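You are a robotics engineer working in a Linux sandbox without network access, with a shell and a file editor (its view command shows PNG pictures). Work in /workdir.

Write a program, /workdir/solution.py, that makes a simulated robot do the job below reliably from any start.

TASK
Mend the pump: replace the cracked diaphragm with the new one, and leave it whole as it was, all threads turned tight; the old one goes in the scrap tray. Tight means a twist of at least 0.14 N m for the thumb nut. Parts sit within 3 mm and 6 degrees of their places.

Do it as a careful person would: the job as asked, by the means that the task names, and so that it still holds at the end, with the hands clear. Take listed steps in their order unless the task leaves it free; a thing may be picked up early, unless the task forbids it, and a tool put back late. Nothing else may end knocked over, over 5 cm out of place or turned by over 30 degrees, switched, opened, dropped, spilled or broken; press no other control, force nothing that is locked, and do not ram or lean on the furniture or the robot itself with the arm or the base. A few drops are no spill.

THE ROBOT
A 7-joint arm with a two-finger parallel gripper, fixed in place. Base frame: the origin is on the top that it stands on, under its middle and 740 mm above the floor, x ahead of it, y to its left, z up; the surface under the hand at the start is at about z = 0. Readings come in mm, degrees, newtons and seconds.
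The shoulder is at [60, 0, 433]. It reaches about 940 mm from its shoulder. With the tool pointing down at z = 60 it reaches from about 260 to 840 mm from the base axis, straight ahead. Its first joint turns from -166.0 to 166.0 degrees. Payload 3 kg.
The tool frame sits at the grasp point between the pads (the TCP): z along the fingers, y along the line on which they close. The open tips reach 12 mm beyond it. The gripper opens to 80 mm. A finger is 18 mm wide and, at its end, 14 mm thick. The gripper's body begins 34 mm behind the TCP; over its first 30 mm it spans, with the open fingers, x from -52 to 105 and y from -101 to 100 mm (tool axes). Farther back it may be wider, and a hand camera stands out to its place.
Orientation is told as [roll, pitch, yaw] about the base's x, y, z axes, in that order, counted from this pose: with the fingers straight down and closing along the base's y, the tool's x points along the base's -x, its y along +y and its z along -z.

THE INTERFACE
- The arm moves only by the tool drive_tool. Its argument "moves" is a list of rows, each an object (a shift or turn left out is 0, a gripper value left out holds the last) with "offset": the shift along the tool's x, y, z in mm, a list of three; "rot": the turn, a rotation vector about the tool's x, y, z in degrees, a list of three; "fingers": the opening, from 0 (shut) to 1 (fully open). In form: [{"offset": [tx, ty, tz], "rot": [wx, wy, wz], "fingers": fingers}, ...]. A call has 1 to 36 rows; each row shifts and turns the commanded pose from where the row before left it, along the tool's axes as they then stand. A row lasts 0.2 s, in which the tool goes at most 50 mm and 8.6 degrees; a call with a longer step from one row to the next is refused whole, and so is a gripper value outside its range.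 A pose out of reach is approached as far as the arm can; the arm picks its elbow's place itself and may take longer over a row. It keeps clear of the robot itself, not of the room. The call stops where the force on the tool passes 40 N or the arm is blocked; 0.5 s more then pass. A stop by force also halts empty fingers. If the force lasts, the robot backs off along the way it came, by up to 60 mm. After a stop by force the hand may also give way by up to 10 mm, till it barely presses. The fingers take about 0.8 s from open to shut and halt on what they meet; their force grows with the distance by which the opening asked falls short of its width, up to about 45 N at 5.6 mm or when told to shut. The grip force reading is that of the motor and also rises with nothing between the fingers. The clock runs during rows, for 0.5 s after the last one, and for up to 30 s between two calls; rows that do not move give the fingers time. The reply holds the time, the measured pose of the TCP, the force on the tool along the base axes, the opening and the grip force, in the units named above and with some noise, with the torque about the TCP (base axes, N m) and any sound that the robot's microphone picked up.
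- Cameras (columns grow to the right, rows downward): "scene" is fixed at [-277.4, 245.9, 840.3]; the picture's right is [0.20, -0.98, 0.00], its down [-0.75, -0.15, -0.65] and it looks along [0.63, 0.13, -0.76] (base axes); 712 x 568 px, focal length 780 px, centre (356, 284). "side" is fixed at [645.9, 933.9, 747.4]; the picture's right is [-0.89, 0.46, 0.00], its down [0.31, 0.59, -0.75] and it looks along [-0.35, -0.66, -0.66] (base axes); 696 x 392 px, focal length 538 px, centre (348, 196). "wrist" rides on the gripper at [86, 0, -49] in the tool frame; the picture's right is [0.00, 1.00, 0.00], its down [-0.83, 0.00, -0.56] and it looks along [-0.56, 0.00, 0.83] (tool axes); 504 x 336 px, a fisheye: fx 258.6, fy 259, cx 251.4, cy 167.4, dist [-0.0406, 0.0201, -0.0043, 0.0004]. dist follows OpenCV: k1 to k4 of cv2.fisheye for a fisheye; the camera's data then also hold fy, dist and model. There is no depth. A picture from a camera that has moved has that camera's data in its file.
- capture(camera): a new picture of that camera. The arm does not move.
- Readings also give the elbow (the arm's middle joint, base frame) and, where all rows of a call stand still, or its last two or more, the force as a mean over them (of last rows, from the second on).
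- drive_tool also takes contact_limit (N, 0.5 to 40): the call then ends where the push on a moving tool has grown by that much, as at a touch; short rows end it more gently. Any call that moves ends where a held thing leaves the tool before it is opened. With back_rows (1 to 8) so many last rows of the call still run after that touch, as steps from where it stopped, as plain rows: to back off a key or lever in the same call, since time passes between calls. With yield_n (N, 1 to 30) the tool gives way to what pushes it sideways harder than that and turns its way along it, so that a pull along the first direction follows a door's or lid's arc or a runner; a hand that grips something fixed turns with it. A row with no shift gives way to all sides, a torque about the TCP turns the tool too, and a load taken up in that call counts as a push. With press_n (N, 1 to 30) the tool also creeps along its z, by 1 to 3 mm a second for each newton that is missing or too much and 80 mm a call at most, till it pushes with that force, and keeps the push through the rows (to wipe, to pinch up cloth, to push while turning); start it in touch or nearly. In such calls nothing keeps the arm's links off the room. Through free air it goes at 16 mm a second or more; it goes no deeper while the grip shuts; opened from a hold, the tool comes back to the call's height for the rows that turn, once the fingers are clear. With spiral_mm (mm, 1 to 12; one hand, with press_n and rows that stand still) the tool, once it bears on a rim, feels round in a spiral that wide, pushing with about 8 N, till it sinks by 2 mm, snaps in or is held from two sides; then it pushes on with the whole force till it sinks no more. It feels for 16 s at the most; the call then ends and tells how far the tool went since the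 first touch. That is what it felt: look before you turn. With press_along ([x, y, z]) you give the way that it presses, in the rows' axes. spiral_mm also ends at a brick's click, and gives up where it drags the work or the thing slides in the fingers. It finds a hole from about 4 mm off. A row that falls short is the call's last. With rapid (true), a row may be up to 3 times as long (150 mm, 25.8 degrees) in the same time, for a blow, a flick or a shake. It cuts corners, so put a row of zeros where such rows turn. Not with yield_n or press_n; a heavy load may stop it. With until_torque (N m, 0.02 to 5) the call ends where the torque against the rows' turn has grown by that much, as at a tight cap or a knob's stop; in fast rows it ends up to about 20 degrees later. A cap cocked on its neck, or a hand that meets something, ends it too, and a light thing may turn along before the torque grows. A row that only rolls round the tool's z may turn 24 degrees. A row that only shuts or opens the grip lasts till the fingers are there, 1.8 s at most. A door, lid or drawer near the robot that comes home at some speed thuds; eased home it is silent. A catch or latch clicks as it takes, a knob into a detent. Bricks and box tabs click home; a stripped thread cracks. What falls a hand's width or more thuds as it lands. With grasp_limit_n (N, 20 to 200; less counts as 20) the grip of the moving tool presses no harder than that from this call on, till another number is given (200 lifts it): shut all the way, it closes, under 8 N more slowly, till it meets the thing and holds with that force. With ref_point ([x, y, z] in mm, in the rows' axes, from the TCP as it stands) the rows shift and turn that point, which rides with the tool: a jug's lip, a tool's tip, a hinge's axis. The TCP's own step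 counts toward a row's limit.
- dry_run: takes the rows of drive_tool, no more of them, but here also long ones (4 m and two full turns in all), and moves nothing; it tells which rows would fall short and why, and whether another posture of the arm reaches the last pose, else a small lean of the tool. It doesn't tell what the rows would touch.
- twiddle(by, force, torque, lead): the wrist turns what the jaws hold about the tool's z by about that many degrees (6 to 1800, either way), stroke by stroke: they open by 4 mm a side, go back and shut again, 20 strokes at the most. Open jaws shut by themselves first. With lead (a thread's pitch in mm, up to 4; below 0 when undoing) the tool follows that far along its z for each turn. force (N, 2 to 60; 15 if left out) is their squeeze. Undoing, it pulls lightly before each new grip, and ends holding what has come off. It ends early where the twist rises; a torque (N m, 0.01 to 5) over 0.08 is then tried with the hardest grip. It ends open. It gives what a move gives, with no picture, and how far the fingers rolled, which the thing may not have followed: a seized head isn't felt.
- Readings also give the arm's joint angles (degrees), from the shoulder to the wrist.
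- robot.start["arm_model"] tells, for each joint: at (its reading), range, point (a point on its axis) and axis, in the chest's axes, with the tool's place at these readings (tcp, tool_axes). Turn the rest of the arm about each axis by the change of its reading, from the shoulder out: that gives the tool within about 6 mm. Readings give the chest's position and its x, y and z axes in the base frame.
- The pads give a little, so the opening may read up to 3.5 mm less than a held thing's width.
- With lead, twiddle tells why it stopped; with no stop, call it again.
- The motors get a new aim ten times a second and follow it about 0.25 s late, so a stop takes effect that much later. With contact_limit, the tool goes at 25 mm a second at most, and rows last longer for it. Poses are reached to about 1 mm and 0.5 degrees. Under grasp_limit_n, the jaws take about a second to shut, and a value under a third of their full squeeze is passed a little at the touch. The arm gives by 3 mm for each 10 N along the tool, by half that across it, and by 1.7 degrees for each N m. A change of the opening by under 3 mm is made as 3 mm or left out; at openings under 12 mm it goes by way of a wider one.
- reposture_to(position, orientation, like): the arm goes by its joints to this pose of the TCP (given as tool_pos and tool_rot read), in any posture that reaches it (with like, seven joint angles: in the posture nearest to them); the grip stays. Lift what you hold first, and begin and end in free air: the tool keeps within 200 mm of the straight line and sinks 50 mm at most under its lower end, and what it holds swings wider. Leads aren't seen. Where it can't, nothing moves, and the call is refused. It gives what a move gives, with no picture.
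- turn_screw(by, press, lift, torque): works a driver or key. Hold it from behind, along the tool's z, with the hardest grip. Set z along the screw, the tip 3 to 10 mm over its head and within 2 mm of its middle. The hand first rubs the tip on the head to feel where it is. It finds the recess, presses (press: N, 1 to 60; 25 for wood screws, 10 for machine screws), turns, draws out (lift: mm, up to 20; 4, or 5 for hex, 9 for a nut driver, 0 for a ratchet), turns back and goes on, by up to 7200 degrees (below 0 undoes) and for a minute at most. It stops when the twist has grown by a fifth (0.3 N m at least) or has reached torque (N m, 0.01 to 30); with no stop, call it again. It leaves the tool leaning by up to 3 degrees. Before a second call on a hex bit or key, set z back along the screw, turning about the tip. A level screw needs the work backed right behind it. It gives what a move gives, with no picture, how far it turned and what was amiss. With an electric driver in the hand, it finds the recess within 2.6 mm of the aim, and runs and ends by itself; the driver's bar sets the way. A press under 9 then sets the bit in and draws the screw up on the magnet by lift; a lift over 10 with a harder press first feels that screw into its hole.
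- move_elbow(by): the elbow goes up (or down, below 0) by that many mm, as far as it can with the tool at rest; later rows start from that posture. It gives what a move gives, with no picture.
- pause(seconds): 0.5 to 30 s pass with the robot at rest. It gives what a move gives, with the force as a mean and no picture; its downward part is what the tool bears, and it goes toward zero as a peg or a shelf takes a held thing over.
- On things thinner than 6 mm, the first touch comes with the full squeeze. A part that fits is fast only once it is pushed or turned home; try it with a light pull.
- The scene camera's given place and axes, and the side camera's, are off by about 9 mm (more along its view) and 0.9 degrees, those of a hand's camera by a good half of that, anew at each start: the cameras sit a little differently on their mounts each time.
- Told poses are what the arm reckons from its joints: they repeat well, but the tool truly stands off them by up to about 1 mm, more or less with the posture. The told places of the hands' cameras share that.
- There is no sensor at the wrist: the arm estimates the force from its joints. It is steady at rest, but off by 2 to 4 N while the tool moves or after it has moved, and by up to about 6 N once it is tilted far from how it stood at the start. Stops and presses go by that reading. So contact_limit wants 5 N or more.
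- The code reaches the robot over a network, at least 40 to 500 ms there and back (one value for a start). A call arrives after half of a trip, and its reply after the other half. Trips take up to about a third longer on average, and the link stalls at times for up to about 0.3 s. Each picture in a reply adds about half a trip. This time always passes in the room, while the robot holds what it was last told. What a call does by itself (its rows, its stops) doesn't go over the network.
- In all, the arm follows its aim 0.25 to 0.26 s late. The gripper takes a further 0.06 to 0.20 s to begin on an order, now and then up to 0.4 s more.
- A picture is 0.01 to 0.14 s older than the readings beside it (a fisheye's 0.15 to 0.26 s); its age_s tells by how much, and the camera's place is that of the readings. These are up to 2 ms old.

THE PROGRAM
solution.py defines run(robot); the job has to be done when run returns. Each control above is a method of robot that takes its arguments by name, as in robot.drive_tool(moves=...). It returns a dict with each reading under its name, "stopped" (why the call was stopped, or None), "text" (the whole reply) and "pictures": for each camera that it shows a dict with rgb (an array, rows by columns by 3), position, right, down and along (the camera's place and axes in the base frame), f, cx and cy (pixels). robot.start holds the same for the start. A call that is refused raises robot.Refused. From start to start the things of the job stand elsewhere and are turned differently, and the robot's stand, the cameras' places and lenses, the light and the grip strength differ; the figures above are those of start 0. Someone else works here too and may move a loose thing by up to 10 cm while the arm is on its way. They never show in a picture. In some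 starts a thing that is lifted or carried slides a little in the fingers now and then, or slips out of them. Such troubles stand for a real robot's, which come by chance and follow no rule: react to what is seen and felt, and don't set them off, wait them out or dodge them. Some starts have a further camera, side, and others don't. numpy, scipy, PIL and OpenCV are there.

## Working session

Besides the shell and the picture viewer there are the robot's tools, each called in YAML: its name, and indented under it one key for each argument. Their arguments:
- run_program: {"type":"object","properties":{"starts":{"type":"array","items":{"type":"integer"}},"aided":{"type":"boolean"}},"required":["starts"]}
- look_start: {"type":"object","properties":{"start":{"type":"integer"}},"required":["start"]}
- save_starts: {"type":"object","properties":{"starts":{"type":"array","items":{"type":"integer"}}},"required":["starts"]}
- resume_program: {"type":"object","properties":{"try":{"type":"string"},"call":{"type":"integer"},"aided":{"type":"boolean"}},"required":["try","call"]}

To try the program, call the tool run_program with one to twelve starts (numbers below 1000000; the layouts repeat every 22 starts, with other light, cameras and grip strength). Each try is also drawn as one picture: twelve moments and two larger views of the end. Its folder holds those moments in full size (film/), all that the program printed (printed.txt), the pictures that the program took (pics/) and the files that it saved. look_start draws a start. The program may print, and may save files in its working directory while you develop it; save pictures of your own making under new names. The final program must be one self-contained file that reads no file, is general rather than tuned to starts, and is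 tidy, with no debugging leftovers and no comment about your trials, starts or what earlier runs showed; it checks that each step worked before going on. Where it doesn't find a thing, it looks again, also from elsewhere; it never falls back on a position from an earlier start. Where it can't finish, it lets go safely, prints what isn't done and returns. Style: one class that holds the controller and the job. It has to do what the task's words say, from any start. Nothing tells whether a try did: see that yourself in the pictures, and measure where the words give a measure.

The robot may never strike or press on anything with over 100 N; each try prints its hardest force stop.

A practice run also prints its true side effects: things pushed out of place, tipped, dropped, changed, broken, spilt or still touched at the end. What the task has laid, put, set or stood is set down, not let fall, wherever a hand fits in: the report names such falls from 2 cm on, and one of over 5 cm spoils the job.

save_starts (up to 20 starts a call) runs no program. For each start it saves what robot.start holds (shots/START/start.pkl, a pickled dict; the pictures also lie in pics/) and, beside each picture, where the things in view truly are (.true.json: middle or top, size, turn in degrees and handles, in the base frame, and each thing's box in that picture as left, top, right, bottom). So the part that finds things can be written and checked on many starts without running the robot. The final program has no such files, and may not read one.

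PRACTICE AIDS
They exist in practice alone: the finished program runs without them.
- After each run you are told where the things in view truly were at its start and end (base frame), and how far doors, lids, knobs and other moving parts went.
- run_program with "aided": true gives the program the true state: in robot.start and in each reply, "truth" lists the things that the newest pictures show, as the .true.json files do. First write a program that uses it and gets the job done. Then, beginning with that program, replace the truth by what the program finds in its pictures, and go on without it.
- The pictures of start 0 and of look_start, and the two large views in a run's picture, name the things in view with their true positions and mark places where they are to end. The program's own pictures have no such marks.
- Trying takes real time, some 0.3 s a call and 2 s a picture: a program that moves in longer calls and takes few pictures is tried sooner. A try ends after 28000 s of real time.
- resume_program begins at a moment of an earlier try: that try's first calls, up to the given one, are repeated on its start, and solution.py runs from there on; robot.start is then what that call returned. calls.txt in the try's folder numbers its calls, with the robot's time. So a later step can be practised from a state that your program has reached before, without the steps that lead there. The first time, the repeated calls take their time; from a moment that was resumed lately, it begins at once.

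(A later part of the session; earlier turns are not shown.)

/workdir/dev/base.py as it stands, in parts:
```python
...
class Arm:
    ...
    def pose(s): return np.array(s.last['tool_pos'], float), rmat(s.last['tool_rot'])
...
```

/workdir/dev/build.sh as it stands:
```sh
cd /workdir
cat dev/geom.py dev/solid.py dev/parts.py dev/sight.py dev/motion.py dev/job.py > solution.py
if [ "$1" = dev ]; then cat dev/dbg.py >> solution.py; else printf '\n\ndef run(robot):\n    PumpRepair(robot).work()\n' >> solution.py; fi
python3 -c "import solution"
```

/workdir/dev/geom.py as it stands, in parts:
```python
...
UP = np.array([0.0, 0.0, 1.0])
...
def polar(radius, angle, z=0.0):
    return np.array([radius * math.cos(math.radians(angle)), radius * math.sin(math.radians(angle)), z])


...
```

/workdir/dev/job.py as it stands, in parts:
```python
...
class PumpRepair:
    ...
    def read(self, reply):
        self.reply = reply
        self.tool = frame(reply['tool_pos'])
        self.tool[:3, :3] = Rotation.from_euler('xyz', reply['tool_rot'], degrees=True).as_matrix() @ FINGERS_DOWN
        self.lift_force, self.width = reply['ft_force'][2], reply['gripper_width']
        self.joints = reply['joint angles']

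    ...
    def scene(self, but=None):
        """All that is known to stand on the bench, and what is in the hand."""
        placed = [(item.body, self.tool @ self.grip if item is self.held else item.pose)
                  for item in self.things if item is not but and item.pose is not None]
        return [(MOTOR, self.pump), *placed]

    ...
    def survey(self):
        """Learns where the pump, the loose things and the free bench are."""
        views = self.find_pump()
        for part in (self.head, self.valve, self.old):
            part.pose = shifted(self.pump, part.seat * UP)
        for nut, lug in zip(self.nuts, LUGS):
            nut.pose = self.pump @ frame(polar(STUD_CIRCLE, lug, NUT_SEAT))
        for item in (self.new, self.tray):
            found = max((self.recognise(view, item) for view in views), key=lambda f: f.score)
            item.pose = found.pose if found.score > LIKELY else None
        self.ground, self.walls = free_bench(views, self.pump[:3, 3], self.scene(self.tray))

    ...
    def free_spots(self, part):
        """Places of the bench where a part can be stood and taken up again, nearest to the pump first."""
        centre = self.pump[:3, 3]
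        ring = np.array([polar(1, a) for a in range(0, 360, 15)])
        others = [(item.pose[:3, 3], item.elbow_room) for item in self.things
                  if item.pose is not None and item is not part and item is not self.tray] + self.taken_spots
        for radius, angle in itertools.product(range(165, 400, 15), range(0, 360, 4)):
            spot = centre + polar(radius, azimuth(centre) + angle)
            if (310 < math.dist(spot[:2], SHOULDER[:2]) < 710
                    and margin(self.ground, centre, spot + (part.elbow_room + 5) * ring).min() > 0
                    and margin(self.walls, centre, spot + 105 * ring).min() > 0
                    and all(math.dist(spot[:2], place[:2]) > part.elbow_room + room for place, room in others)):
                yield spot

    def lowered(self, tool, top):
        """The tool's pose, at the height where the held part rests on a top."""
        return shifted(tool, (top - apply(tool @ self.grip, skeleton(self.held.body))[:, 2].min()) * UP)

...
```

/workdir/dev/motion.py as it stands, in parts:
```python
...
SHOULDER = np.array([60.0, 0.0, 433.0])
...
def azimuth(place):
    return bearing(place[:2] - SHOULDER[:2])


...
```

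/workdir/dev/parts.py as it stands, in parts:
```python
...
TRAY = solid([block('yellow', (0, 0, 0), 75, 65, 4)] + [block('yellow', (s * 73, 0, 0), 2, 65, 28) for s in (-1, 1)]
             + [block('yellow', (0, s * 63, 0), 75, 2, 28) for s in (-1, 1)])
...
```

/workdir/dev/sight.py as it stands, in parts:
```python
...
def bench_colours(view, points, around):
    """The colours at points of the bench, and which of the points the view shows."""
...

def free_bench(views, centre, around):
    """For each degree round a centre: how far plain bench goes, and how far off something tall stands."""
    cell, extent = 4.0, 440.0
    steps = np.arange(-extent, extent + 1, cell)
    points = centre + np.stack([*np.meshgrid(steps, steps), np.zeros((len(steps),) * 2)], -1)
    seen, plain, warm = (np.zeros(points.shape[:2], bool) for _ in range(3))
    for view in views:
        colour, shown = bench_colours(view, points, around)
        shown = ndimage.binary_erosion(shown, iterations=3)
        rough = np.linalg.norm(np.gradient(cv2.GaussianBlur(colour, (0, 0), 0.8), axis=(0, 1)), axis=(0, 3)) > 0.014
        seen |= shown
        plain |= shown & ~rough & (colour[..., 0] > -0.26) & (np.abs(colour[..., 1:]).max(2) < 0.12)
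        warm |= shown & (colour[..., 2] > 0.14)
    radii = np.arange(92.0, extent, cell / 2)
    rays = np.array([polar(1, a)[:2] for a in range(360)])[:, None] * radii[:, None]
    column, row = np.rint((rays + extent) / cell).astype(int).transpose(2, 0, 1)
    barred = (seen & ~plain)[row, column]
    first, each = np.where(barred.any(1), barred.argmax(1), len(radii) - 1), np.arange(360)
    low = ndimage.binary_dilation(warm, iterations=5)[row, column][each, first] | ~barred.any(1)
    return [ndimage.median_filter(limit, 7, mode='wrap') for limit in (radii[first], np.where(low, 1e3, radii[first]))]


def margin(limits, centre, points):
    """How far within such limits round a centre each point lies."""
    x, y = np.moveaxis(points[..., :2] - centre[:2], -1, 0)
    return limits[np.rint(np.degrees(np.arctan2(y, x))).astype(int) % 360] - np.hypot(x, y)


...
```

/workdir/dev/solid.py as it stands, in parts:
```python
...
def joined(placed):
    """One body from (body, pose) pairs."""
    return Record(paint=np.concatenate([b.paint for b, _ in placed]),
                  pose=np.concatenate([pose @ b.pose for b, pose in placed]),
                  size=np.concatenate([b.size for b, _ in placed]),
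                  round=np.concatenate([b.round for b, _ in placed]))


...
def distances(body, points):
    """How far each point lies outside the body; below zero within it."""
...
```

```bash
cd /workdir; sed -n 341,661p dev/job.py; cat dev/dbg.py; cat /tmp/t7.py; cat /tmp/t6.py
```

```text
    # ------------------------------------------------------------ handling

    def pick(self, part, far_view):
        """Takes a located part and lifts it clear; tells whether it is in the hand."""
        if tilt_of(part.pose) > 40:
            raise RuntimeError(f'the {part.name} has fallen over')
        tool = self.best_grip(part)
        if tool is None:
            raise RuntimeError(f'the {part.name} lies where the hand cannot take it')
        self.fingers(part.opening)
        if not self.travel(raised(tool, tool[2, 3] + 45)):
            return False
        view, around = self.look(), self.scene(part)
        found = fit([far_view, view], part.body, part.pose, around, LOOSE)
        if fit([view], part.body, found.pose, around, (0.5,) * 6, (2,)).score < LIKELY:
            return False
        spin = 0 if part.body is NUT else wrap(yaw_of(found.pose) - yaw_of(part.pose))
        before, after = (apply(pose, part.height / 2 * UP) for pose in (part.pose, found.pose))
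        after[2] = before[2] if abs(after[2] - before[2]) < 1.5 else after[2]
        tool, part.pose = level(after, spin) @ frame(-before) @ tool, found.pose
        self.move(shifted(tool, 28 * UP), step=15)
        self.feel(tool, 10, step=5)
        if np.linalg.norm(self.tool[:3, 3] - tool[:3, 3]) > 3:
            return False
        self.fingers(0)
        if abs(self.width - part.width) > 4:
            self.fingers(part.opening)
            return False
        self.held, self.grip = part, inverse(self.tool) @ part.pose
        self.grip[1, 3] = 0
        return self.lift_off()

    def lift_off(self):
        """Draws the held part straight up until it is clear of the studs or the bench."""
        bottom = (self.aim @ self.grip)[2, 3]
        rise = max(12.0, STUD_TIP + 6 - bottom if bottom > 60 else 0)
        free = self.feel(shifted(self.aim, rise * UP), 25, step=5)
        if self.dropped():
            return False
        if not free:
            self.let_go()
        return free

    def let_go(self):
        part = self.held
        part.pose, self.held = self.tool @ self.grip, None
        self.fingers(self.width + 10)
        self.move(shifted(self.aim, 16 * UP), step=8)
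        self.rise()

    def set_down(self, tool, top):
        """Lowers the held part onto a top at a pose of the tool and lets go; tells whether it did."""
        if not self.travel(raised(tool, tool[2, 3] + 32)):
            return False
        self.measure_grip()
        tool = self.lowered(tool, top)
        self.move(shifted(tool, 14 * UP), step=10)
        if not self.dropped():
            self.feel(shifted(tool, -6 * UP), 6, step=3)
        if self.held is None or self.dropped() or self.tool[2, 3] > tool[2, 3] + 9:
            return False
        part = self.held
        self.let_go()
        part.pose = level((*part.pose[:2, 3], top), yaw_of(part.pose))
        return True

    def park(self):
        """Stands the held part on a free spot of the bench."""
        part = self.held
        self.measure_grip()
        for spot in itertools.islice(self.free_spots(part), 12):
            if any(math.dist(spot, place) < room for place, room in self.taken_spots):
                continue
            tool = next((t for t in self.standing(spot) if self.room(t, self.width + 10) > 2 and self.reachable(t)), None)
            if tool is None:
                continue
            if not self.travel(raised(tool, CRUISE)):
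                return
            disc = spot + np.array([polar(r * part.elbow_room, a) for r in (0.2, 0.45, 0.7, 0.9) for a in range(0, 360, 15)])
            colour, shown = bench_colours(self.look(), disc, self.scene())
            if np.sum(shown & ((colour[:, 0] < -0.3) | (np.abs(colour[:, 1:]).max(1) > 0.2))) < 3 and self.set_down(tool, 0):
                return
            if self.held is None:
                return
            self.taken_spots.append((spot, 57.0))
            return
        raise RuntimeError(f'there is no room to put the {part.name} down')

    def scrap(self):
        """Lays the held part in the tray."""
        self.measure_grip()
        self.locate(self.tray)
        if self.held is None:
            return
        roomy = (tool for tool in self.scrapping() if self.room(tool, self.width + 10) > 2)
        tool = next((tool for tool in itertools.islice(roomy, 150) if self.reachable(tool)), None)
        if tool is None:
            raise RuntimeError('the hand does not reach into the scrap tray')
        self.set_down(tool, TRAY_FLOOR)

    def thread_on(self):
        """Puts the held part over the studs and down on its seat; a poor grip is first mended on the bench."""
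        part = self.held
        clear = STUD_TIP + 7 - part.seat

        def seated():
            return self.seating(part, self.grip)

        if not self.measure_grip() or tilt_of(seated() @ frame(turn=(180, 0, 0))) > 4:
            return self.park()
        if not self.travel(shifted(seated(), (clear + 10) * UP)):
            return None
        for x, y, turn in ((0, 0, 0), (0, 0, 0), (1.2, 0, 0), (-1.2, 0, 0), (0, 1.2, 0), (0, -1.2, 0), (0, 0, 1.6), (0, 0, -1.6)):
            if not self.measure_grip() or self.room(seated(), part.opening) < 0.3:
                break
            tool = self.pump @ level((x, y, 0), turn) @ inverse(self.pump) @ seated()
            for above in (clear + 2, clear - 3):
                self.move(shifted(tool, above * UP), step=4, trust=0.7)
            if self.dropped():
                return None
            if self.feel(shifted(tool, (clear - 14) * UP), 8, step=1.5):
                self.feel(shifted(tool, -5 * UP), 12)
            if self.dropped():
                return None
            if self.tool[2, 3] < tool[2, 3] + 2.2:
                return self.let_go()
            self.feel(shifted(self.aim, (tool[2, 3] + clear + 4 - self.aim[2, 3]) * UP), 25)
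            if self.dropped():
                return None
        return self.park()

    def bring(self, part, put, there):
        """Takes a part and puts it somewhere, over again until it is seen to be there."""
        for _ in range(TRIES):
            if self.held is None:
                view = self.locate(part)
                if there(part):
                    return
                if not self.pick(part, view):
                    continue
            put()
        raise RuntimeError(f'the {part.name} would not go to its place')

    def parked(self, part):
        return part.pose[2, 3] < 30 and math.dist(part.pose[:2, 3], self.pump[:2, 3]) > 100

    def in_tray(self, part):
        x, y, z = apply(inverse(self.tray.pose) @ part.pose, part.height / 2 * UP)
        return abs(x) < 60 and abs(y) < 50 and z < 25

    def seated(self, part):
        """Tells whether a part lies on its seat, from the last look and a closer one."""
        if not self.on_pump(part):
            return False
        self.travel(hand_at(apply(self.pump, 165 * UP), easy_yaw(self.pump[:3, 3]) - 30))
        views = [self.look()]
        self.drive(roll(-96) + [{}])
        found = fit(views + [self.look()], part.body, part.pose, self.scene(part), LOOSE)
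        off = inverse(shifted(self.pump, part.seat * UP)) @ found.pose
        good = (found.score > LIKELY and np.linalg.norm(off[:3, 3]) < 2.5 and tilt_of(off) < 4
                and abs(wrap(yaw_of(off), part.repeat)) < 4)
        part.pose = shifted(self.pump, part.seat * UP) if good else found.pose
        return good

    # ------------------------------------------------------------ the nuts

    def over_stud(self, lug, strain, z=TURNING_HEIGHT):
        stud = apply(self.pump, polar(STUD_CIRCLE, lug, z))
        return hand_at(stud, easy_yaw(stud) + strain)

    def straddle(self, pose):
        """Lowers the open fingers round a nut on its stud."""
        self.fingers(34)
        if not (self.travel(shifted(pose, 16 * UP)) and self.feel(pose, 10)):
            raise RuntimeError('the fingers do not get round a thumb nut')

    def strokes(self, lug, way, count):
        """Turns a nut on (way 1) or off (way -1) stroke by stroke, and ends open at a stroke's beginning."""
        start = self.over_stud(lug, way * STROKE / 2)
        stroke = [{'fingers': 0}] + roll(way * STROKE, PITCH) + [{}, {'fingers': 34 / 80}] + roll(-way * STROKE)
        for _ in range(count):
            if not self.drive(self.rows_to([start]) + stroke):
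                self.straddle(start)
        self.move(start)

    def pull_test(self, slack):
        """Pulls lightly at the held nut; tells whether the thread holds it."""
        self.drive([{'offset': [0, 0, -1.5]}] * 2 + [{}, {}], trust=0.0)
        fast = self.lift_force < slack - 4.0
        if fast:
            self.drive([{'offset': [0, 0, 1.5]}] * 2, trust=0.0)
        return fast

    def unscrew(self, nut, lug):
        """Turns a nut off its stud and stands it on the bench."""
        self.straddle(self.over_stud(lug, -STROKE / 2))
        self.strokes(lug, -1, STROKES)
        for _ in range(TRIES):
            slack = self.lift_force
            self.drive([{'fingers': 0}] + roll(-STROKE, PITCH), trust=0.0)
            if not self.pull_test(slack):
                break
            self.drive([{'fingers': 34 / 80}] + roll(STROKE))
            self.strokes(lug, -1, 0)
        else:
            raise RuntimeError('a thumb nut does not come off')
        nut.pose = shifted(nut.pose, (NUT_START - nut.pose[2, 3]) * UP)
        self.held, self.grip = nut, frame((TURNING_HEIGHT - NUT_START + 0.7) * UP) @ frame(turn=(0, 180, 0))
        self.lift_off()
        self.bring(nut, self.park, self.parked)

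    def start_nut(self, lug):
        """Sets the held nut on its stud and turns it until the thread has caught it."""
        nut = self.held
        start = self.over_stud(lug, STROKE / 2, STUD_TIP + 16 + nut.grip)
        if not self.travel(start):
            return None
        for x, y in ((0, 0), (0, 0), (1.3, 0), (-1.3, 0), (0, 1.3), (0, -1.3)):
            if not self.measure_grip() or tilt_of(start @ self.grip) > 6 or math.hypot(*self.grip[:2, 3]) > 2.5:
                break
            stud = apply(self.pump, polar(STUD_CIRCLE, lug, NUT_START) + (x, y, 0))
            tool = shifted(start, stud - (start @ self.grip)[:3, 3])
            if tool[2, 3] < TURNING_HEIGHT - 1:
                break
            for above in (12, 6):
                self.move(shifted(tool, above * UP), step=4, trust=0.7)
            slack = self.lift_force
            if self.dropped():
                return None
            self.feel(shifted(tool, -5 * UP), 6, step=1)
            self.drive([{'offset': [0, 0, 0.7]}] + roll(STROKE, PITCH), trust=0.0)
            if self.dropped():
                return None
            if self.pull_test(slack):
                nut.pose, self.held = level(stud, 0), None
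                self.drive([{'fingers': 34 / 80}] + roll(-STROKE))
                return True
            self.move(shifted(self.aim, 10 * UP), step=5)
            self.drive(roll(-STROKE) + [{}])
            if self.dropped():
                return None
        return self.park()

    def screw_on(self, nut, lug):
        """Fetches a nut and runs it down its stud."""
        for _ in range(TRIES):
            if (self.held is not None or self.pick(nut, self.locate(nut))) and self.start_nut(lug):
                self.strokes(lug, 1, STROKES - 1)
                return self.rise()
        raise RuntimeError('a thumb nut does not catch on its stud')

    def tighten(self, nut, lug):
        """Turns a nut until its twist is felt twice running; tells whether it is then seen down on the head."""
        self.straddle(self.over_stud(lug, 0))
        felt = 0
        for _ in range(TRIES + 4):
            self.read(self.robot.twiddle(by=360, force=20, torque=TIGHT, lead=PITCH))
            self.aim = self.tool
            felt = felt + 1 if 'torque' in (self.reply['stopped'] or '') else 0
            if felt == 2:
                break
            self.move(self.over_stud(lug, np.clip(wrist_strain(self.tool), -90, 90)))
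        self.move(shifted(self.aim, 20 * UP), step=10)
        home = self.pump @ frame(polar(STUD_CIRCLE, lug, NUT_SEAT))
        nut.pose = fit([self.look()], NUT, home, self.scene(nut), (0.3, 0.3, 4, 0, 0, 0), (8, 4, 2)).pose
        return felt == 2 and nut.pose[2, 3] < NUT_SEAT + 1.6

    # ------------------------------------------------------------ the steps in their order

    def take_apart(self):
        for nut, lug in zip(self.nuts, LUGS):
            self.unscrew(nut, lug)
        for part in (self.head, self.valve):
            self.bring(part, self.park, self.parked)

    def scrap_old(self):
        if self.tray.pose is None:
            self.locate(self.tray)
        self.bring(self.old, self.scrap, self.in_tray)

    def build_up(self):
        for part in (self.new, self.valve, self.head):
            self.bring(part, self.thread_on, self.seated)

    def fasten(self):
        for nut, lug in zip(self.nuts, LUGS):
            self.screw_on(nut, lug)
        for nut, lug in zip(self.nuts, LUGS):
            if not self.tighten(nut, lug):
                self.unscrew(nut, lug)
                self.screw_on(nut, lug)
                if not self.tighten(nut, lug):
                    raise RuntimeError('a thumb nut does not come tight')

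    def withdraw(self):
        """Puts down whatever is held and takes the hand clear."""
        try:
            for _ in range(3):
                if self.held is not None:
                    self.park()
        except (RuntimeError, self.robot.Refused) as trouble:
            print(f'Could not put a part down: {trouble}')
        if self.held is None:
            self.fingers(max(self.width, 40))
        self.rise()
        self.move(shifted(self.aim, max(0.0, 280 - self.aim[2, 3]) * UP))

    def work(self):
        steps = [('find the pump', self.survey), ('take the pump apart', self.take_apart),
                 ('lay the cracked diaphragm in the scrap tray', self.scrap_old),
                 ('fit the new diaphragm, the valve plate and the head', self.build_up),
                 ('turn the thumb nuts tight', self.fasten)]
        try:
            while steps:
                steps[0][1]()
                steps.pop(0)
            print('The pump is mended.')
        except (RuntimeError, self.robot.Refused) as trouble:
            print(f'Stopped: {trouble}. Not done: ' + '; '.join(name for name, _ in steps) + '.')
        self.withdraw()


import pickle, traceback, time
class Dbg(PumpRepair):
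    def __init__(self, robot):
        self.logf = open('log.txt', 'w'); self.shots = []; self.depth = 0; self.calls = 0
        super().__init__(robot)
    def log(self, *a):
        print(f"{self.reply['time']:.0f}", ' ' * self.depth + ' '.join(str(x) for x in a), file=self.logf, flush=True)
    def look(self):
        c = self.robot.capture(camera='wrist'); p = c['pictures']['wrist']
        view = make_view(p); view.pose = view.pose @ self.mount; view.hand = [(hand(self.width), self.tool)]
        q = {k: v for k, v in p.items() if k != 'rgb'}; q['png'] = cv2.imencode('.png', np.asarray(p['rgb']))[1]
        self.shots.append(dict(tag=f"{self.reply['time']:.0f}s", pic=q, tool=self.tool, w=self.width, mount=self.mount, pump=self.pump, truth=c.get('truth'),
                               poses=[i.pose for i in self.things], held=self.held and [i is self.held for i in self.things].index(True), grip=self.grip))
        view.n = len(self.shots) - 1
        return view
    def drive(self, rows, trust=0.5, **o):
        ok = super().drive(rows, trust, **o); r = self.reply
        if not ok: self.log('!', r['tool_pos'], r['tool_rot'], 'w', r['gripper_width'], 'q', r['joint angles'][2], r['joint angles'][6], (r['stopped'] or 'SHORT').replace('the force on the tool', 'F')[:48])
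        return ok
def _d(x):
    if isinstance(x, np.ndarray) and x.shape == (4, 4): return f"({x[0,3]:.1f},{x[1,3]:.1f},{x[2,3]:.1f} y{yaw_of(x):.1f} t{min(tilt_of(x),180-tilt_of(x)) if tilt_of(x)>150 else tilt_of(x):.1f}{'v' if tilt_of(x)>150 else ''})"
    if isinstance(x, np.ndarray): return str(x.round().astype(int).tolist())
    if hasattr(x, 'name'): return x.name.split()[0]
    if hasattr(x, 'score'): return f"{x.score:.2f}{_d(x.pose)}"
    if hasattr(x, 'colour'): return f"#{getattr(x,'n','')}"
    return '' if x is None or callable(x) or isinstance(x, list) else str(x)
def _wrap(name, top):
    f = getattr(PumpRepair, name)
    def g(self, *a, **k):
        if top: self.log(name, *map(_d, a)); self.depth += 1
        try: r = f(self, *a, **k)
        finally: self.depth -= top
        more = ''
        if name == 'measure_grip': more = f"#{len(self.shots)-1} {_d(self.grip)} w{self.width}"
        if name == 'pull_test': more = f"F {self.lift_force} z {self.tool[2,3]}"
        if name == 'survey': more = f"{_d(self.pump)} mount {self.mount[:3,3].round(1)}"
        if name in ('seated', 'tighten'): more = _d(a[0].pose)
        if name == 'dropped' and not r: return r
        if not top or more or r is False: self.log(name + '=', *([] if top else map(_d, a)), _d(r), more)
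        return r
    setattr(Dbg, name, g)
for _n in 'survey unscrew bring pick park scrap thread_on screw_on start_nut tighten unwind set_down withdraw'.split(): _wrap(_n, 1)
for _n in 'recognise measure_grip best_grip seated pull_test dropped'.split(): _wrap(_n, 0)
def run(robot):
    job = Dbg(robot)
    try: job.work()
    except Exception: traceback.print_exc(file=job.logf); print(traceback.format_exc()[-300:])
    finally: job.logf.flush(); pickle.dump(job.shots, open('shots.pkl', 'wb'))
import sys,time; sys.path.insert(0,'/workdir/dev'); sys.path.insert(0,'/workdir')
import solution as S, pickle, numpy as np, cv2
from mont import mont
from tools import load
class R: 
    def dry_run(s,moves): return dict(text='ok')
ims=[]
for st in (0,1,6,8,14,16,18):
    V,P,T=pickle.load(open(f'/tmp/sv{st}.pkl','rb')); r=R(); r.start=load(st)[0]; j=S.PumpRepair(r); t=time.time()
    for v in V: v.hand=[(S.hand(80),v.tool)]
    j.pump=P; j.find_pump=lambda:V[:3]; j.survey(); t1=time.time()-t
    nd=T['new diaphragm'][0]; tr=T['scrap'][0]; ax=np.array(nd['centre'][:2])-S.polar(9.75,nd['yaw']+90)[:2]
    print(st,f'{t1:.1f}s new',j.new.pose is not None and ((j.new.pose[:2,3]-ax).round(1),round(S.wrap(S.yaw_of(j.new.pose)-nd['yaw'],120),1)),'tray',j.tray.pose is not None and ((j.tray.pose[:2,3]-tr['top'][:2]).round(1),round(S.wrap(S.yaw_of(j.tray.pose)-tr['yaw'],180),1)),end=' ')
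    g=np.arange(-400,400,2.); X,Y=np.meshgrid(g,-g); W=S.apply(P,np.stack([X,Y,0*X],-1))
    im=np.max([S.sample(v.rgb,S.project(v,W)) for v in V[:3]],0).copy(); px=lambda p:tuple(int(u) for u in S.apply(S.inverse(P),p)[:2]*[.5,-.5]+200)
    for a in range(360):
        cv2.circle(im,px(P[:3,3]+S.polar(j.ground[a],a)),1,(255,0,0) if j.walls[a]<999 else (0,255,0),-1)
    for p in j.nuts+[j.head,j.valve,j.old]:
        s=next(j.free_spots(p),None)
        if s is None: print('NOSPOT',end=' '); continue
        p.pose=S.level(s,0); cv2.circle(im,px(s),6 if p.body is S.NUT else 23,(255,255,0),1)
    t=time.time(); g=j.best_grip(j.new); print('grip',g is not None and (round(S.wrist_strain(g)),round(180-S.tilt_of(g)),round(j.room(g,70,j.new),1)),f'{time.time()-t:.1f}s')
    ims.append(im)
mont(ims,4,'/workdir/v/m.png')
import sys,time; sys.path.insert(0,'/workdir/dev')
from vt import *
ims=[]
for st in (0,1,6,8,14,16,18,20):
    S=pickle.load(open(f'/workdir/runs/013_start{st}/shots.pkl','rb')); V=[]
    for s in S:
        v=make_view(s['pic']); v.tool=np.eye(4); v.tool[:3,:3]=Rotation.from_euler('xyz',s['rot'],degrees=True).as_matrix()@FINGERS_DOWN; v.tool[:3,3]=s['pos']; v.hand=[(hand(s['w']),v.tool)]; V.append(v)
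    f=max((pump_in(v) for v in V[:3]),key=lambda f:f.score)
    fs=[fit(V,PUMP,f.pose@frame(turn=(0,0,k)),reaches=(8,5,3,2),mount_freedom=(6,6,10,1,1,1),roam=16) for k in (0,120,240)]
    f=max(fs,key=lambda f:f.score); d,T=load(st); c,psi=pump_true(T)
    print(st,[round(x.score,2) for x in fs],(f.pose[:2,3]-c).round(1),round(wrap(yaw_of(f.pose)-psi),2),f.mount[:3,3],turn_between(np.eye(4),f.mount))
    for v in V: v.pose=v.pose@f.mount
    pickle.dump((V,f.pose,T),open(f'/tmp/sv{st}.pkl','wb'))
    if st in (1,6,8):
        for v in V[:3]:
            g=np.arange(-400,400,2.); X,Y=np.meshgrid(g,-g); ims.append(sample(v.rgb,project(v,apply(f.pose,np.stack([X,Y,0*X],-1)))))
mont(ims,3,'/workdir/v/m.png')
```

```bash
cd /workdir; python3 /tmp/t7.py; cat dev/mont.py dev/tools.py dev/vt.py
```

```text
0 1.8s new (array([ 0.1, -1.7]), 0.1) tray (array([-4. , -3.4]), -0.9) NOSPOT NOSPOT NOSPOT NOSPOT NOSPOT grip False 1.2s
1 1.9s new (array([-0.4, -1.1]), 0.4) tray (array([6.2, 0.7]), -0.2) NOSPOT NOSPOT NOSPOT NOSPOT NOSPOT NOSPOT grip False 1.1s
6 2.0s new (array([-0.2, -2. ]), -0.6) tray (array([ 2.8, -0.3]), 0.5) NOSPOT grip False 1.2s
8 1.7s new (array([ 0.7, -0.1]), -0.7) tray (array([-3. , -2.3]), 0.3) NOSPOT grip False 1.1s
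14 2.1s new (array([0.8, 2.3]), 0.6) tray (array([-2.7, -3.2]), -0.9) NOSPOT NOSPOT grip False 1.1s
16 1.9s new (array([0.3, 0.3]), -0.4) tray (array([4. , 1.6]), 1.8) NOSPOT grip False 1.4s
18 2.1s new (array([2. , 1.4]), 0.4) tray (array([3.6, 3.7]), 0.7) NOSPOT NOSPOT NOSPOT NOSPOT NOSPOT NOSPOT grip False 1.4s
import sys,pickle,cv2,numpy as np
def mont(ims,cols,out):
    h=max(i.shape[0] for i in ims); w=max(i.shape[1] for i in ims)
    ims=[np.pad(i,((0,h-i.shape[0]),(0,w-i.shape[1]),(0,0))) for i in ims]
    while len(ims)%cols: ims.append(np.zeros_like(ims[0]))
    cv2.imwrite(out,np.vstack([np.hstack(ims[r:r+cols]) for r in range(0,len(ims),cols)])[:,:,::-1])
if __name__=='__main__':
    S=pickle.load(open(sys.argv[1]+'/shots.pkl','rb'))
    idx=eval(sys.argv[2]); sc=float(sys.argv[3]); cols=int(sys.argv[4])
    crop=eval(sys.argv[5]) if len(sys.argv)>5 else None
    ims=[]
    for i in idx:
        im=S[i]['pic']['rgb']
        if crop: im=im[crop[1]:crop[3],crop[0]:crop[2]]
        im=cv2.resize(im,None,fx=sc,fy=sc,interpolation=cv2.INTER_CUBIC)
        cv2.putText(im,f"{i} {S[i].get('tag','')}",(5,20),0,0.6,(255,255,0),2); ims.append(im)
    mont(ims,cols,'v/m.png')
import pickle,json,glob,numpy as np,cv2
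from mont import mont
def load(s):
    d=pickle.load(open(f'/workdir/shots/{s}/start.pkl','rb'))
    T={}
    for f in glob.glob(f'/workdir/shots/{s}/pics/*.true.json'):
        for t in json.load(open(f))['things']:
            T.setdefault(t['name'],{})[tuple(t.get('centre',t.get('top')))]=t
    T={k:list(v.values()) for k,v in T.items()}
    return d,T
def pump_true(T):
    h=T['pump head'][0]; y=np.radians(h['yaw'])
    if len(T['thumb nut'])==3: c=np.mean([t['centre'][:2] for t in T['thumb nut']],0)
    else: c=np.array(h['centre'][:2])-9.75*np.array([-np.sin(y),np.cos(y)])
    return c,h['yaw']
def project(p,X):
    C=np.array([p['right'],p['down'],p['along']]); q=(X-np.array(p['position']))@C.T
    if p.get('model')=='fisheye':
        r=np.hypot(q[...,0],q[...,1])+1e-9; th=np.arctan2(r,q[...,2]); k=p['dist']; t2=th*th
        d=th*(1+t2*(k[0]+t2*(k[1]+t2*(k[2]+t2*k[3]))))/r
        return np.stack([p['cx']+p['f']*d*q[...,0],p['cy']+p['fy']*d*q[...,1]],-1)
    z=np.maximum(q[...,2],1e-3)
    return np.stack([p['cx']+p['f']*q[...,0]/z,p['cy']+p['f']*q[...,1]/z],-1)
def ortho(p,c,yaw,xr,yr,res,z=0):
    xs=np.arange(xr[0],xr[1],res); ys=np.arange(yr[1],yr[0],-res); X,Y=np.meshgrid(xs,ys); a=np.radians(yaw)
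    W=np.stack([c[0]+X*np.cos(a)-Y*np.sin(a),c[1]+X*np.sin(a)+Y*np.cos(a),0*X+z],-1)
    uv=project(p,W).astype(np.float32)
    return cv2.remap(p['rgb'],uv[...,0],uv[...,1],cv2.INTER_CUBIC)
import pickle,numpy as np,cv2,sys
from mont import mont
from tools import load,pump_true
exec(open('/workdir/dev/geom.py').read()); exec(open('/workdir/dev/solid.py').read()); exec(open('/workdir/dev/parts.py').read()); exec(open('/workdir/dev/sight.py').read())
_mv=make_view
def make_view(p):
    v=_mv(p); v.rgb=np.asarray(p['rgb']); return v
np.set_printoptions(precision=2,suppress=True,linewidth=160)
def rectify(v,pose,half,res,gamma=0.7):
    """top-down picture of the plane z=0 of pose"""
    g=np.arange(-half,half+1e-6,res); X,Y=np.meshgrid(g,-g)
    im=sample(cv2.resize(v.rgb,None,fx=4,fy=4,interpolation=cv2.INTER_CUBIC),project(v,apply(pose,np.stack([X,Y,0*X],-1)))*4+1.5)
    return (255*(im/255.)**gamma).astype(np.uint8)
def overlay(v,items,around=(),sc=4,margin=15,gamma=0.7):
    im=cv2.resize((255*(v.rgb/255.)**gamma).astype(np.uint8),None,fx=sc,fy=sc,interpolation=cv2.INTER_CUBIC); P=[]
    for i,(b,p) in enumerate(items):
        e=visible_edges(v,b,p,[it for j,it in enumerate(items) if j!=i]+list(around)); P.append(e.pixel)
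        for u in e.pixel: cv2.circle(im,(int(round((u[0]+.5)*sc-.5)),int(round((u[1]+.5)*sc-.5))),1,(0,255,0),-1)
    P=np.concatenate(P)
    if not len(P): return im
    a=np.maximum(P.min(0)-margin,0).astype(int)*sc; b=(P.max(0)+margin).astype(int)*sc
    return im[a[1]:b[1],a[0]:b[0]].copy()
CAL={5:[-0.74,-2.94,-2.99,0.25,0.25,0.15,0.58,0.11,0.21],2:[2.85,4.15,-12.84,-0.52,-0.58,-0.53,0.08,-0.18,0.24],16:[2.96,-2.2,-2.61,1.1,-0.57,-0.32,0.54,0.67,0.07],4:[0.76,3.7,-0.37,-0.35,-0.5,0.37,-0.16,0.08,0.13]}
def run8(st):
    x=np.array(CAL[st]); S=pickle.load(open(f'/workdir/runs/008_start{st}/shots.pkl','rb')); d,T=load(st); c,psi=pump_true(T)
    P=level([c[0]+x[6],c[1]+x[7],0],psi+x[8]); V=[]
    for s in S:
        v=make_view(s['pic']); v.pose=v.pose@frame(x[:3],x[3:6]); v.tag=s['tag']; v.w=s['w']
        v.tool=np.eye(4); v.tool[:3,:3]=Rotation.from_euler('xyz',s['rot'],degrees=True).as_matrix()@FINGERS_DOWN; v.tool[:3,3]=s['pos']; v.truth=s['truth']; v.hand=[(hand(v.w),v.tool)]; V.append(v)
    return V,P,T
def calibrated(st):
    CAL[st]=[0]*9; V,P,T=run8(st); P,m=pickle.load(open(f'/tmp/cal{st}.pkl','rb'))
    for v in V: v.pose=v.pose@m
    return V,P,T
def show(v,body,pose,around=(),sc=4,margin=12):
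    """model edges green, traced edges red"""
    im=cv2.resize((255*(v.rgb/255.)**.7).astype(np.uint8),None,fx=sc,fy=sc,interpolation=cv2.INTER_CUBIC)
    e=visible_edges(v,body,pose,around); t,c=trace(v,e,3); f=lambda u:(int(round((u[0]+.5)*sc-.5)),int(round((u[1]+.5)*sc-.5)))
    for u,w,k in zip(e.pixel,t,c):
        if k>.3: cv2.circle(im,f(w),1,(255,0,0),-1)
        cv2.circle(im,f(u),1,(0,255,0) if k>.3 else (0,200,255),-1)
    if not len(e.pixel): return im[:10,:10]
    a=np.maximum(e.pixel.min(0)-margin,0).astype(int)*sc; b=(e.pixel.max(0)+margin).astype(int)*sc
    return im[a[1]:b[1],a[0]:b[0]].copy()
def desc(p): return f"{p[:3,3].round(1)} yaw {yaw_of(p):.1f} tilt {tilt_of(p):.1f}"
```

View /workdir/v/m.png

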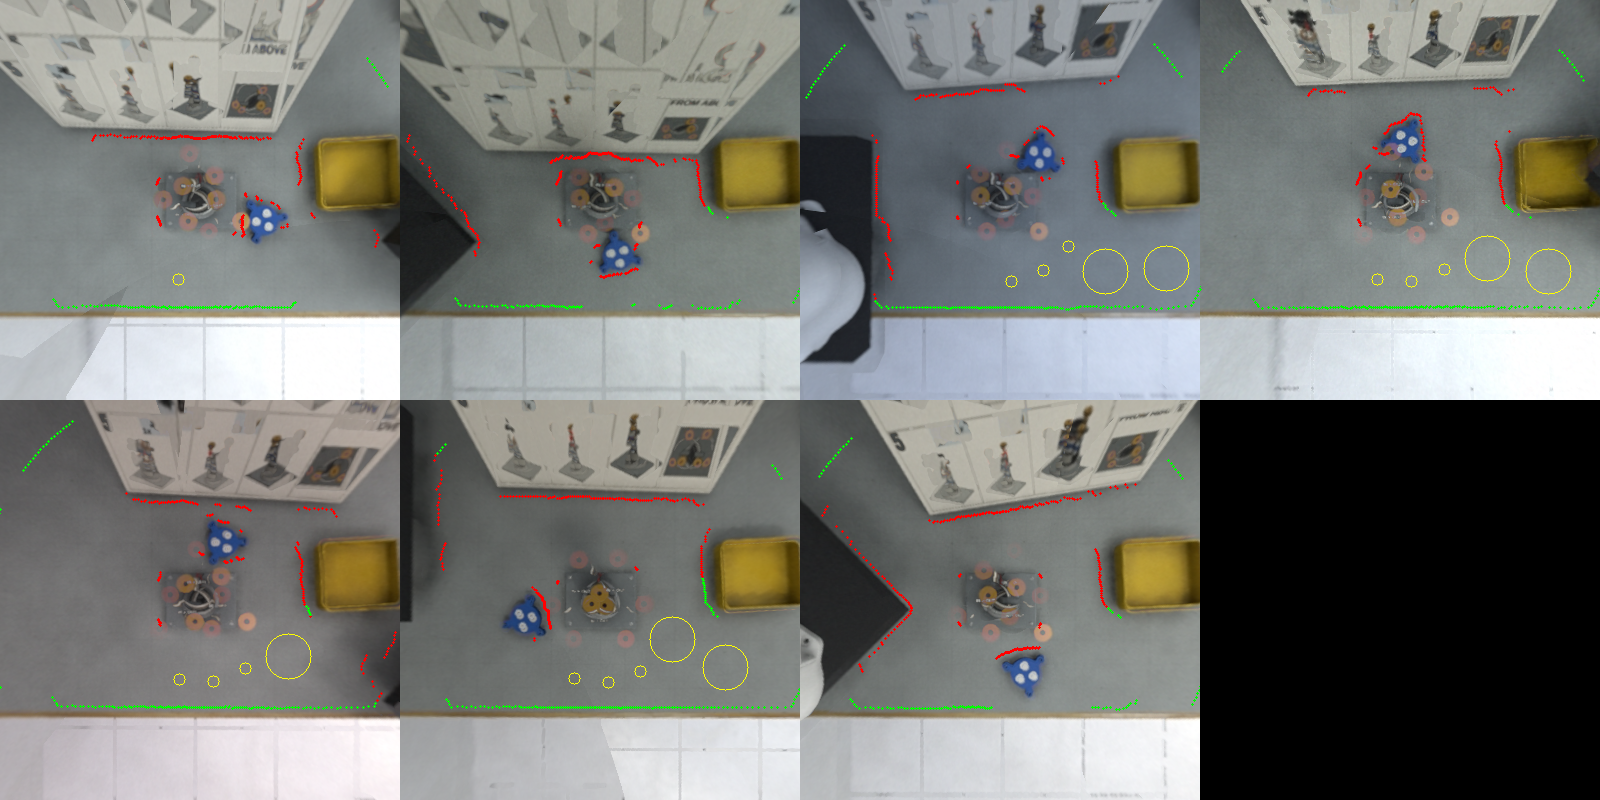

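```bash
cd /workdir; python3 - <<'E'
import re
s=open('dev/sight.py').read()
old=s[s.index('def free_bench'):s.index('def margin')]
new='''def free_bench(views, centre, around):
    """For each degree round a centre: how far plain bench goes, and how far off something tall and unknown stands."""
    cell, extent = 4.0, 440.0
    steps = np.arange(-extent, extent + 1, cell)
    points = centre + np.stack([*np.meshgrid(steps, steps), np.zeros((len(steps),) * 2)], -1)
    seen, plain, coloured = (np.zeros(points.shape[:2], bool) for _ in range(3))
    for view in views:
        colour, shown = bench_colours(view, points, around)
        shown = ndimage.binary_erosion(shown, iterations=3)
        rough = np.linalg.norm(np.gradient(cv2.GaussianBlur(colour, (0, 0), 0.8), axis=(0, 1)), axis=(0, 3)) > 0.017
        hue = np.abs(colour[..., 1:]).max(2)
        seen |= shown
        plain |= shown & ~rough & (colour[..., 0] > -0.26) & (hue < 0.12)
        coloured |= shown & (hue > 0.14)
    from_known = distances(joined(around), points.reshape(-1, 3) + UP).reshape(seen.shape)
    radii = np.arange(92.0, extent, cell / 2)
    rays = np.array([polar(1, a)[:2] for a in range(360)])[:, None] * radii[:, None]
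    column, row = np.rint((rays + extent) / cell).astype(int).transpose(2, 0, 1)
    barred = (seen & ~plain & (from_known > 28))[row, column]
    first, each = np.where(barred.any(1), barred.argmax(1), len(radii) - 1), np.arange(360)
    low = ndimage.binary_dilation(coloured, iterations=5)[row, column][each, first] | ~barred.any(1)
    return [ndimage.median_filter(limit, 9, mode='wrap') for limit in (radii[first], np.where(low, 1e3, radii[first]))]


'''
s=s.replace(old,new); open('dev/sight.py','w').write(s)
s=open('dev/job.py').read()
s=s.replace("free_bench(views, self.pump[:3, 3], self.scene(self.tray))","free_bench(views, self.pump[:3, 3], self.scene())")
s=s.replace("""                    and all(math.dist(spot[:2], place[:2]) > part.elbow_room + room for place, room in others)):""","""                    and all(math.dist(spot[:2], place[:2]) > part.elbow_room + room for place, room in others)
                    and (self.tray.pose is None or distances(tray, spot[None] + UP)[0] > part.elbow_room + 25)):""")
s=s.replace("""        for radius, angle in itertools.product(range(165""","""        tray = None if self.tray.pose is None else joined([(TRAY, self.tray.pose)])
        for radius, angle in itertools.product(range(165""")
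open('dev/job.py','w').write(s)
E
sh dev/build.sh dev; python3 /tmp/t7.py
```

```text
0 3.5s new (array([ 0.1, -1.7]), 0.1) tray (array([-4. , -3.4]), -0.9) NOSPOT grip (-47, 0, np.float64(20.2)) 2.2s
1 3.3s new (array([-0.4, -1.1]), 0.4) tray (array([6.2, 0.7]), -0.2) NOSPOT NOSPOT grip (52, 0, np.float64(16.5)) 1.7s
6 3.4s new (array([-0.2, -2. ]), -0.6) tray (array([ 2.8, -0.3]), 0.5) NOSPOT grip (11, 0, np.float64(10.7)) 2.0s
8 3.0s new (array([ 0.7, -0.1]), -0.7) tray (array([-3. , -2.3]), 0.3) grip (17, 0, np.float64(11.9)) 1.9s
14 4.0s new (array([0.8, 2.3]), 0.6) tray (array([-2.7, -3.2]), -0.9) NOSPOT grip (39, 10, np.float64(5.3)) 1.3s
16 2.9s new (array([0.3, 0.3]), -0.4) tray (array([4. , 1.6]), 1.8) grip (-1, 0, np.float64(25.2)) 2.4s
18 3.0s new (array([2. , 1.4]), 0.4) tray (array([3.6, 3.7]), 0.7) NOSPOT grip (-59, 0, np.float64(15.4)) 2.5s
```

View /workdir/v/m.png

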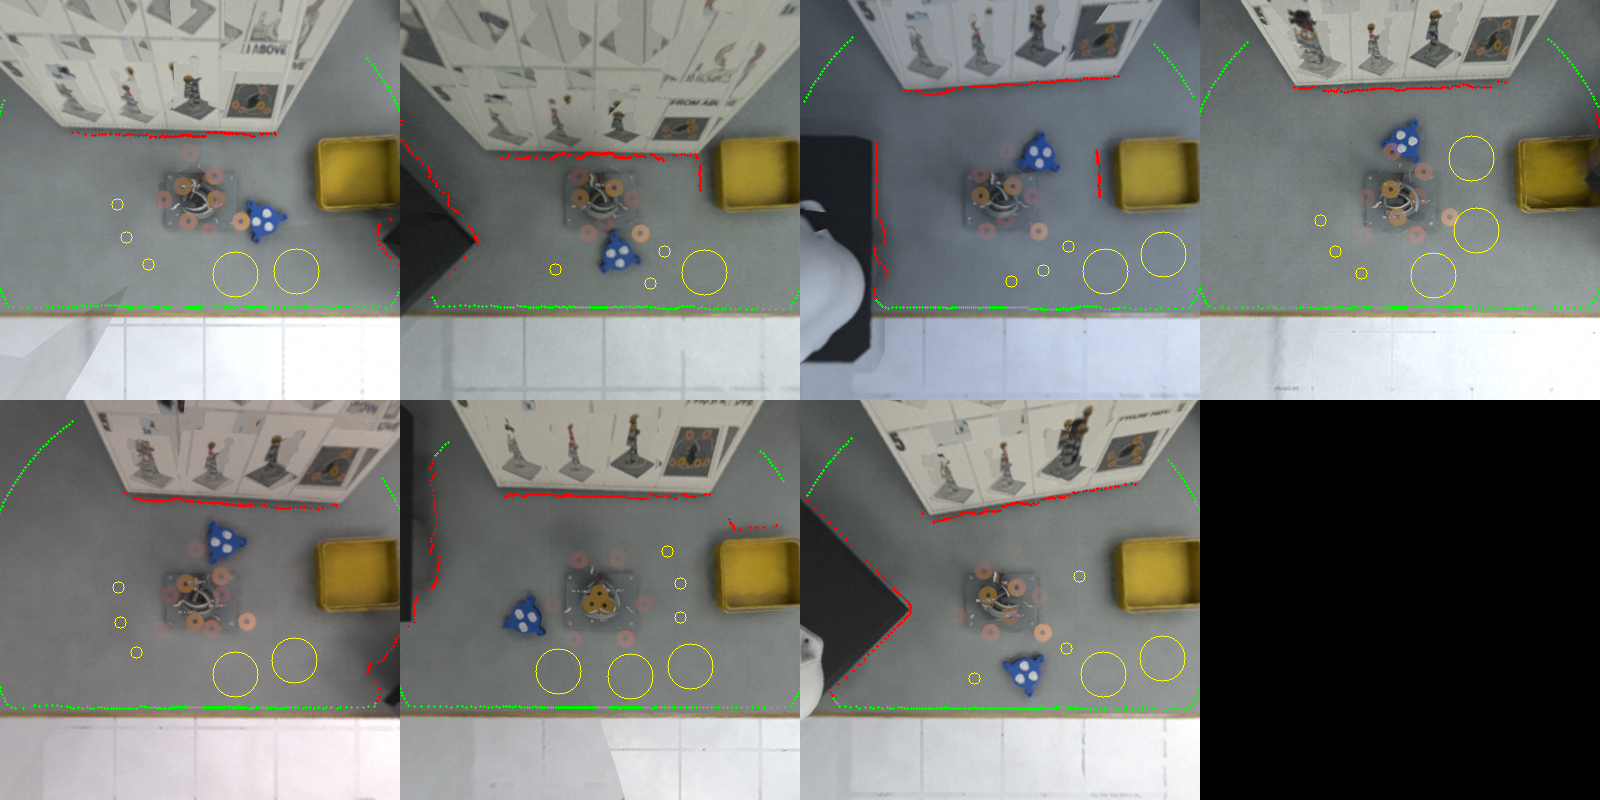

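```bash
cd /workdir; python3 - <<'E'
s=open('dev/sight.py').read()
s=s.replace("""    from_known = distances(joined(around), points.reshape(-1, 3) + UP).reshape(seen.shape)
""","""    for body, pose in around:
        shadow = 50 if body is TRAY else 28
        near = np.linalg.norm(points - pose[:3, 3] * [1, 1, 0], axis=2) < 150
        seen[near] &= distances(joined([(body, pose)]), points[near] + UP) > shadow
""").replace("(seen & ~plain & (from_known > 28))","(seen & ~plain)")
open('dev/sight.py','w').write(s)
s=open('dev/job.py').read()
old=s[s.index("        for radius, angle in itertools.product(range(165"):s.index("    def lowered")]
new='''        for squeeze in (0, 20, 35):
            for radius, angle in itertools.product(range(165 - squeeze, 400, 15), range(0, 360, 5)):
                spot = centre + polar(radius, azimuth(centre) + angle)
                if (310 < math.dist(spot[:2], SHOULDER[:2]) < 710 + squeeze
                        and all(math.dist(spot[:2], place[:2]) > part.elbow_room + room - squeeze / 2 for place, room in others)
                        and margin(self.ground, centre, spot + (part.elbow_room + 5 - squeeze / 3) * ring).min() > 0
                        and margin(self.walls, centre, spot + (105 - squeeze) * ring).min() > 0
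                        and (tray is None or distances(tray, spot[None] + UP)[0] > part.elbow_room + 25 - squeeze / 2)):
                    yield spot

'''
s=s.replace(old,new).replace("itertools.islice(self.free_spots(part), 12)","itertools.islice(self.free_spots(part), 80)")
open('dev/job.py','w').write(s)
E
sh dev/build.sh dev; python3 /tmp/t7.py
```

```text
0 2.2s new (array([ 0.1, -1.7]), 0.1) tray (array([-4. , -3.4]), -0.9) grip (-47, 0, np.float64(20.2)) 2.1s
1 2.2s new (array([-0.4, -1.1]), 0.4) tray (array([6.2, 0.7]), -0.2) grip (52, 0, np.float64(16.5)) 1.7s
6 2.3s new (array([-0.2, -2. ]), -0.6) tray (array([ 2.8, -0.3]), 0.5) grip (11, 0, np.float64(10.7)) 1.9s
8 2.0s new (array([ 0.7, -0.1]), -0.7) tray (array([-3. , -2.3]), 0.3) grip (17, 0, np.float64(11.9)) 1.7s
14 2.1s new (array([0.8, 2.3]), 0.6) tray (array([-2.7, -3.2]), -0.9) grip (39, 10, np.float64(5.3)) 1.2s
16 2.0s new (array([0.3, 0.3]), -0.4) tray (array([4. , 1.6]), 1.8) grip (-1, 0, np.float64(21.9)) 2.4s
18 2.1s new (array([2. , 1.4]), 0.4) tray (array([3.6, 3.7]), 0.7) grip (-59, 0, np.float64(15.4)) 2.5s
```

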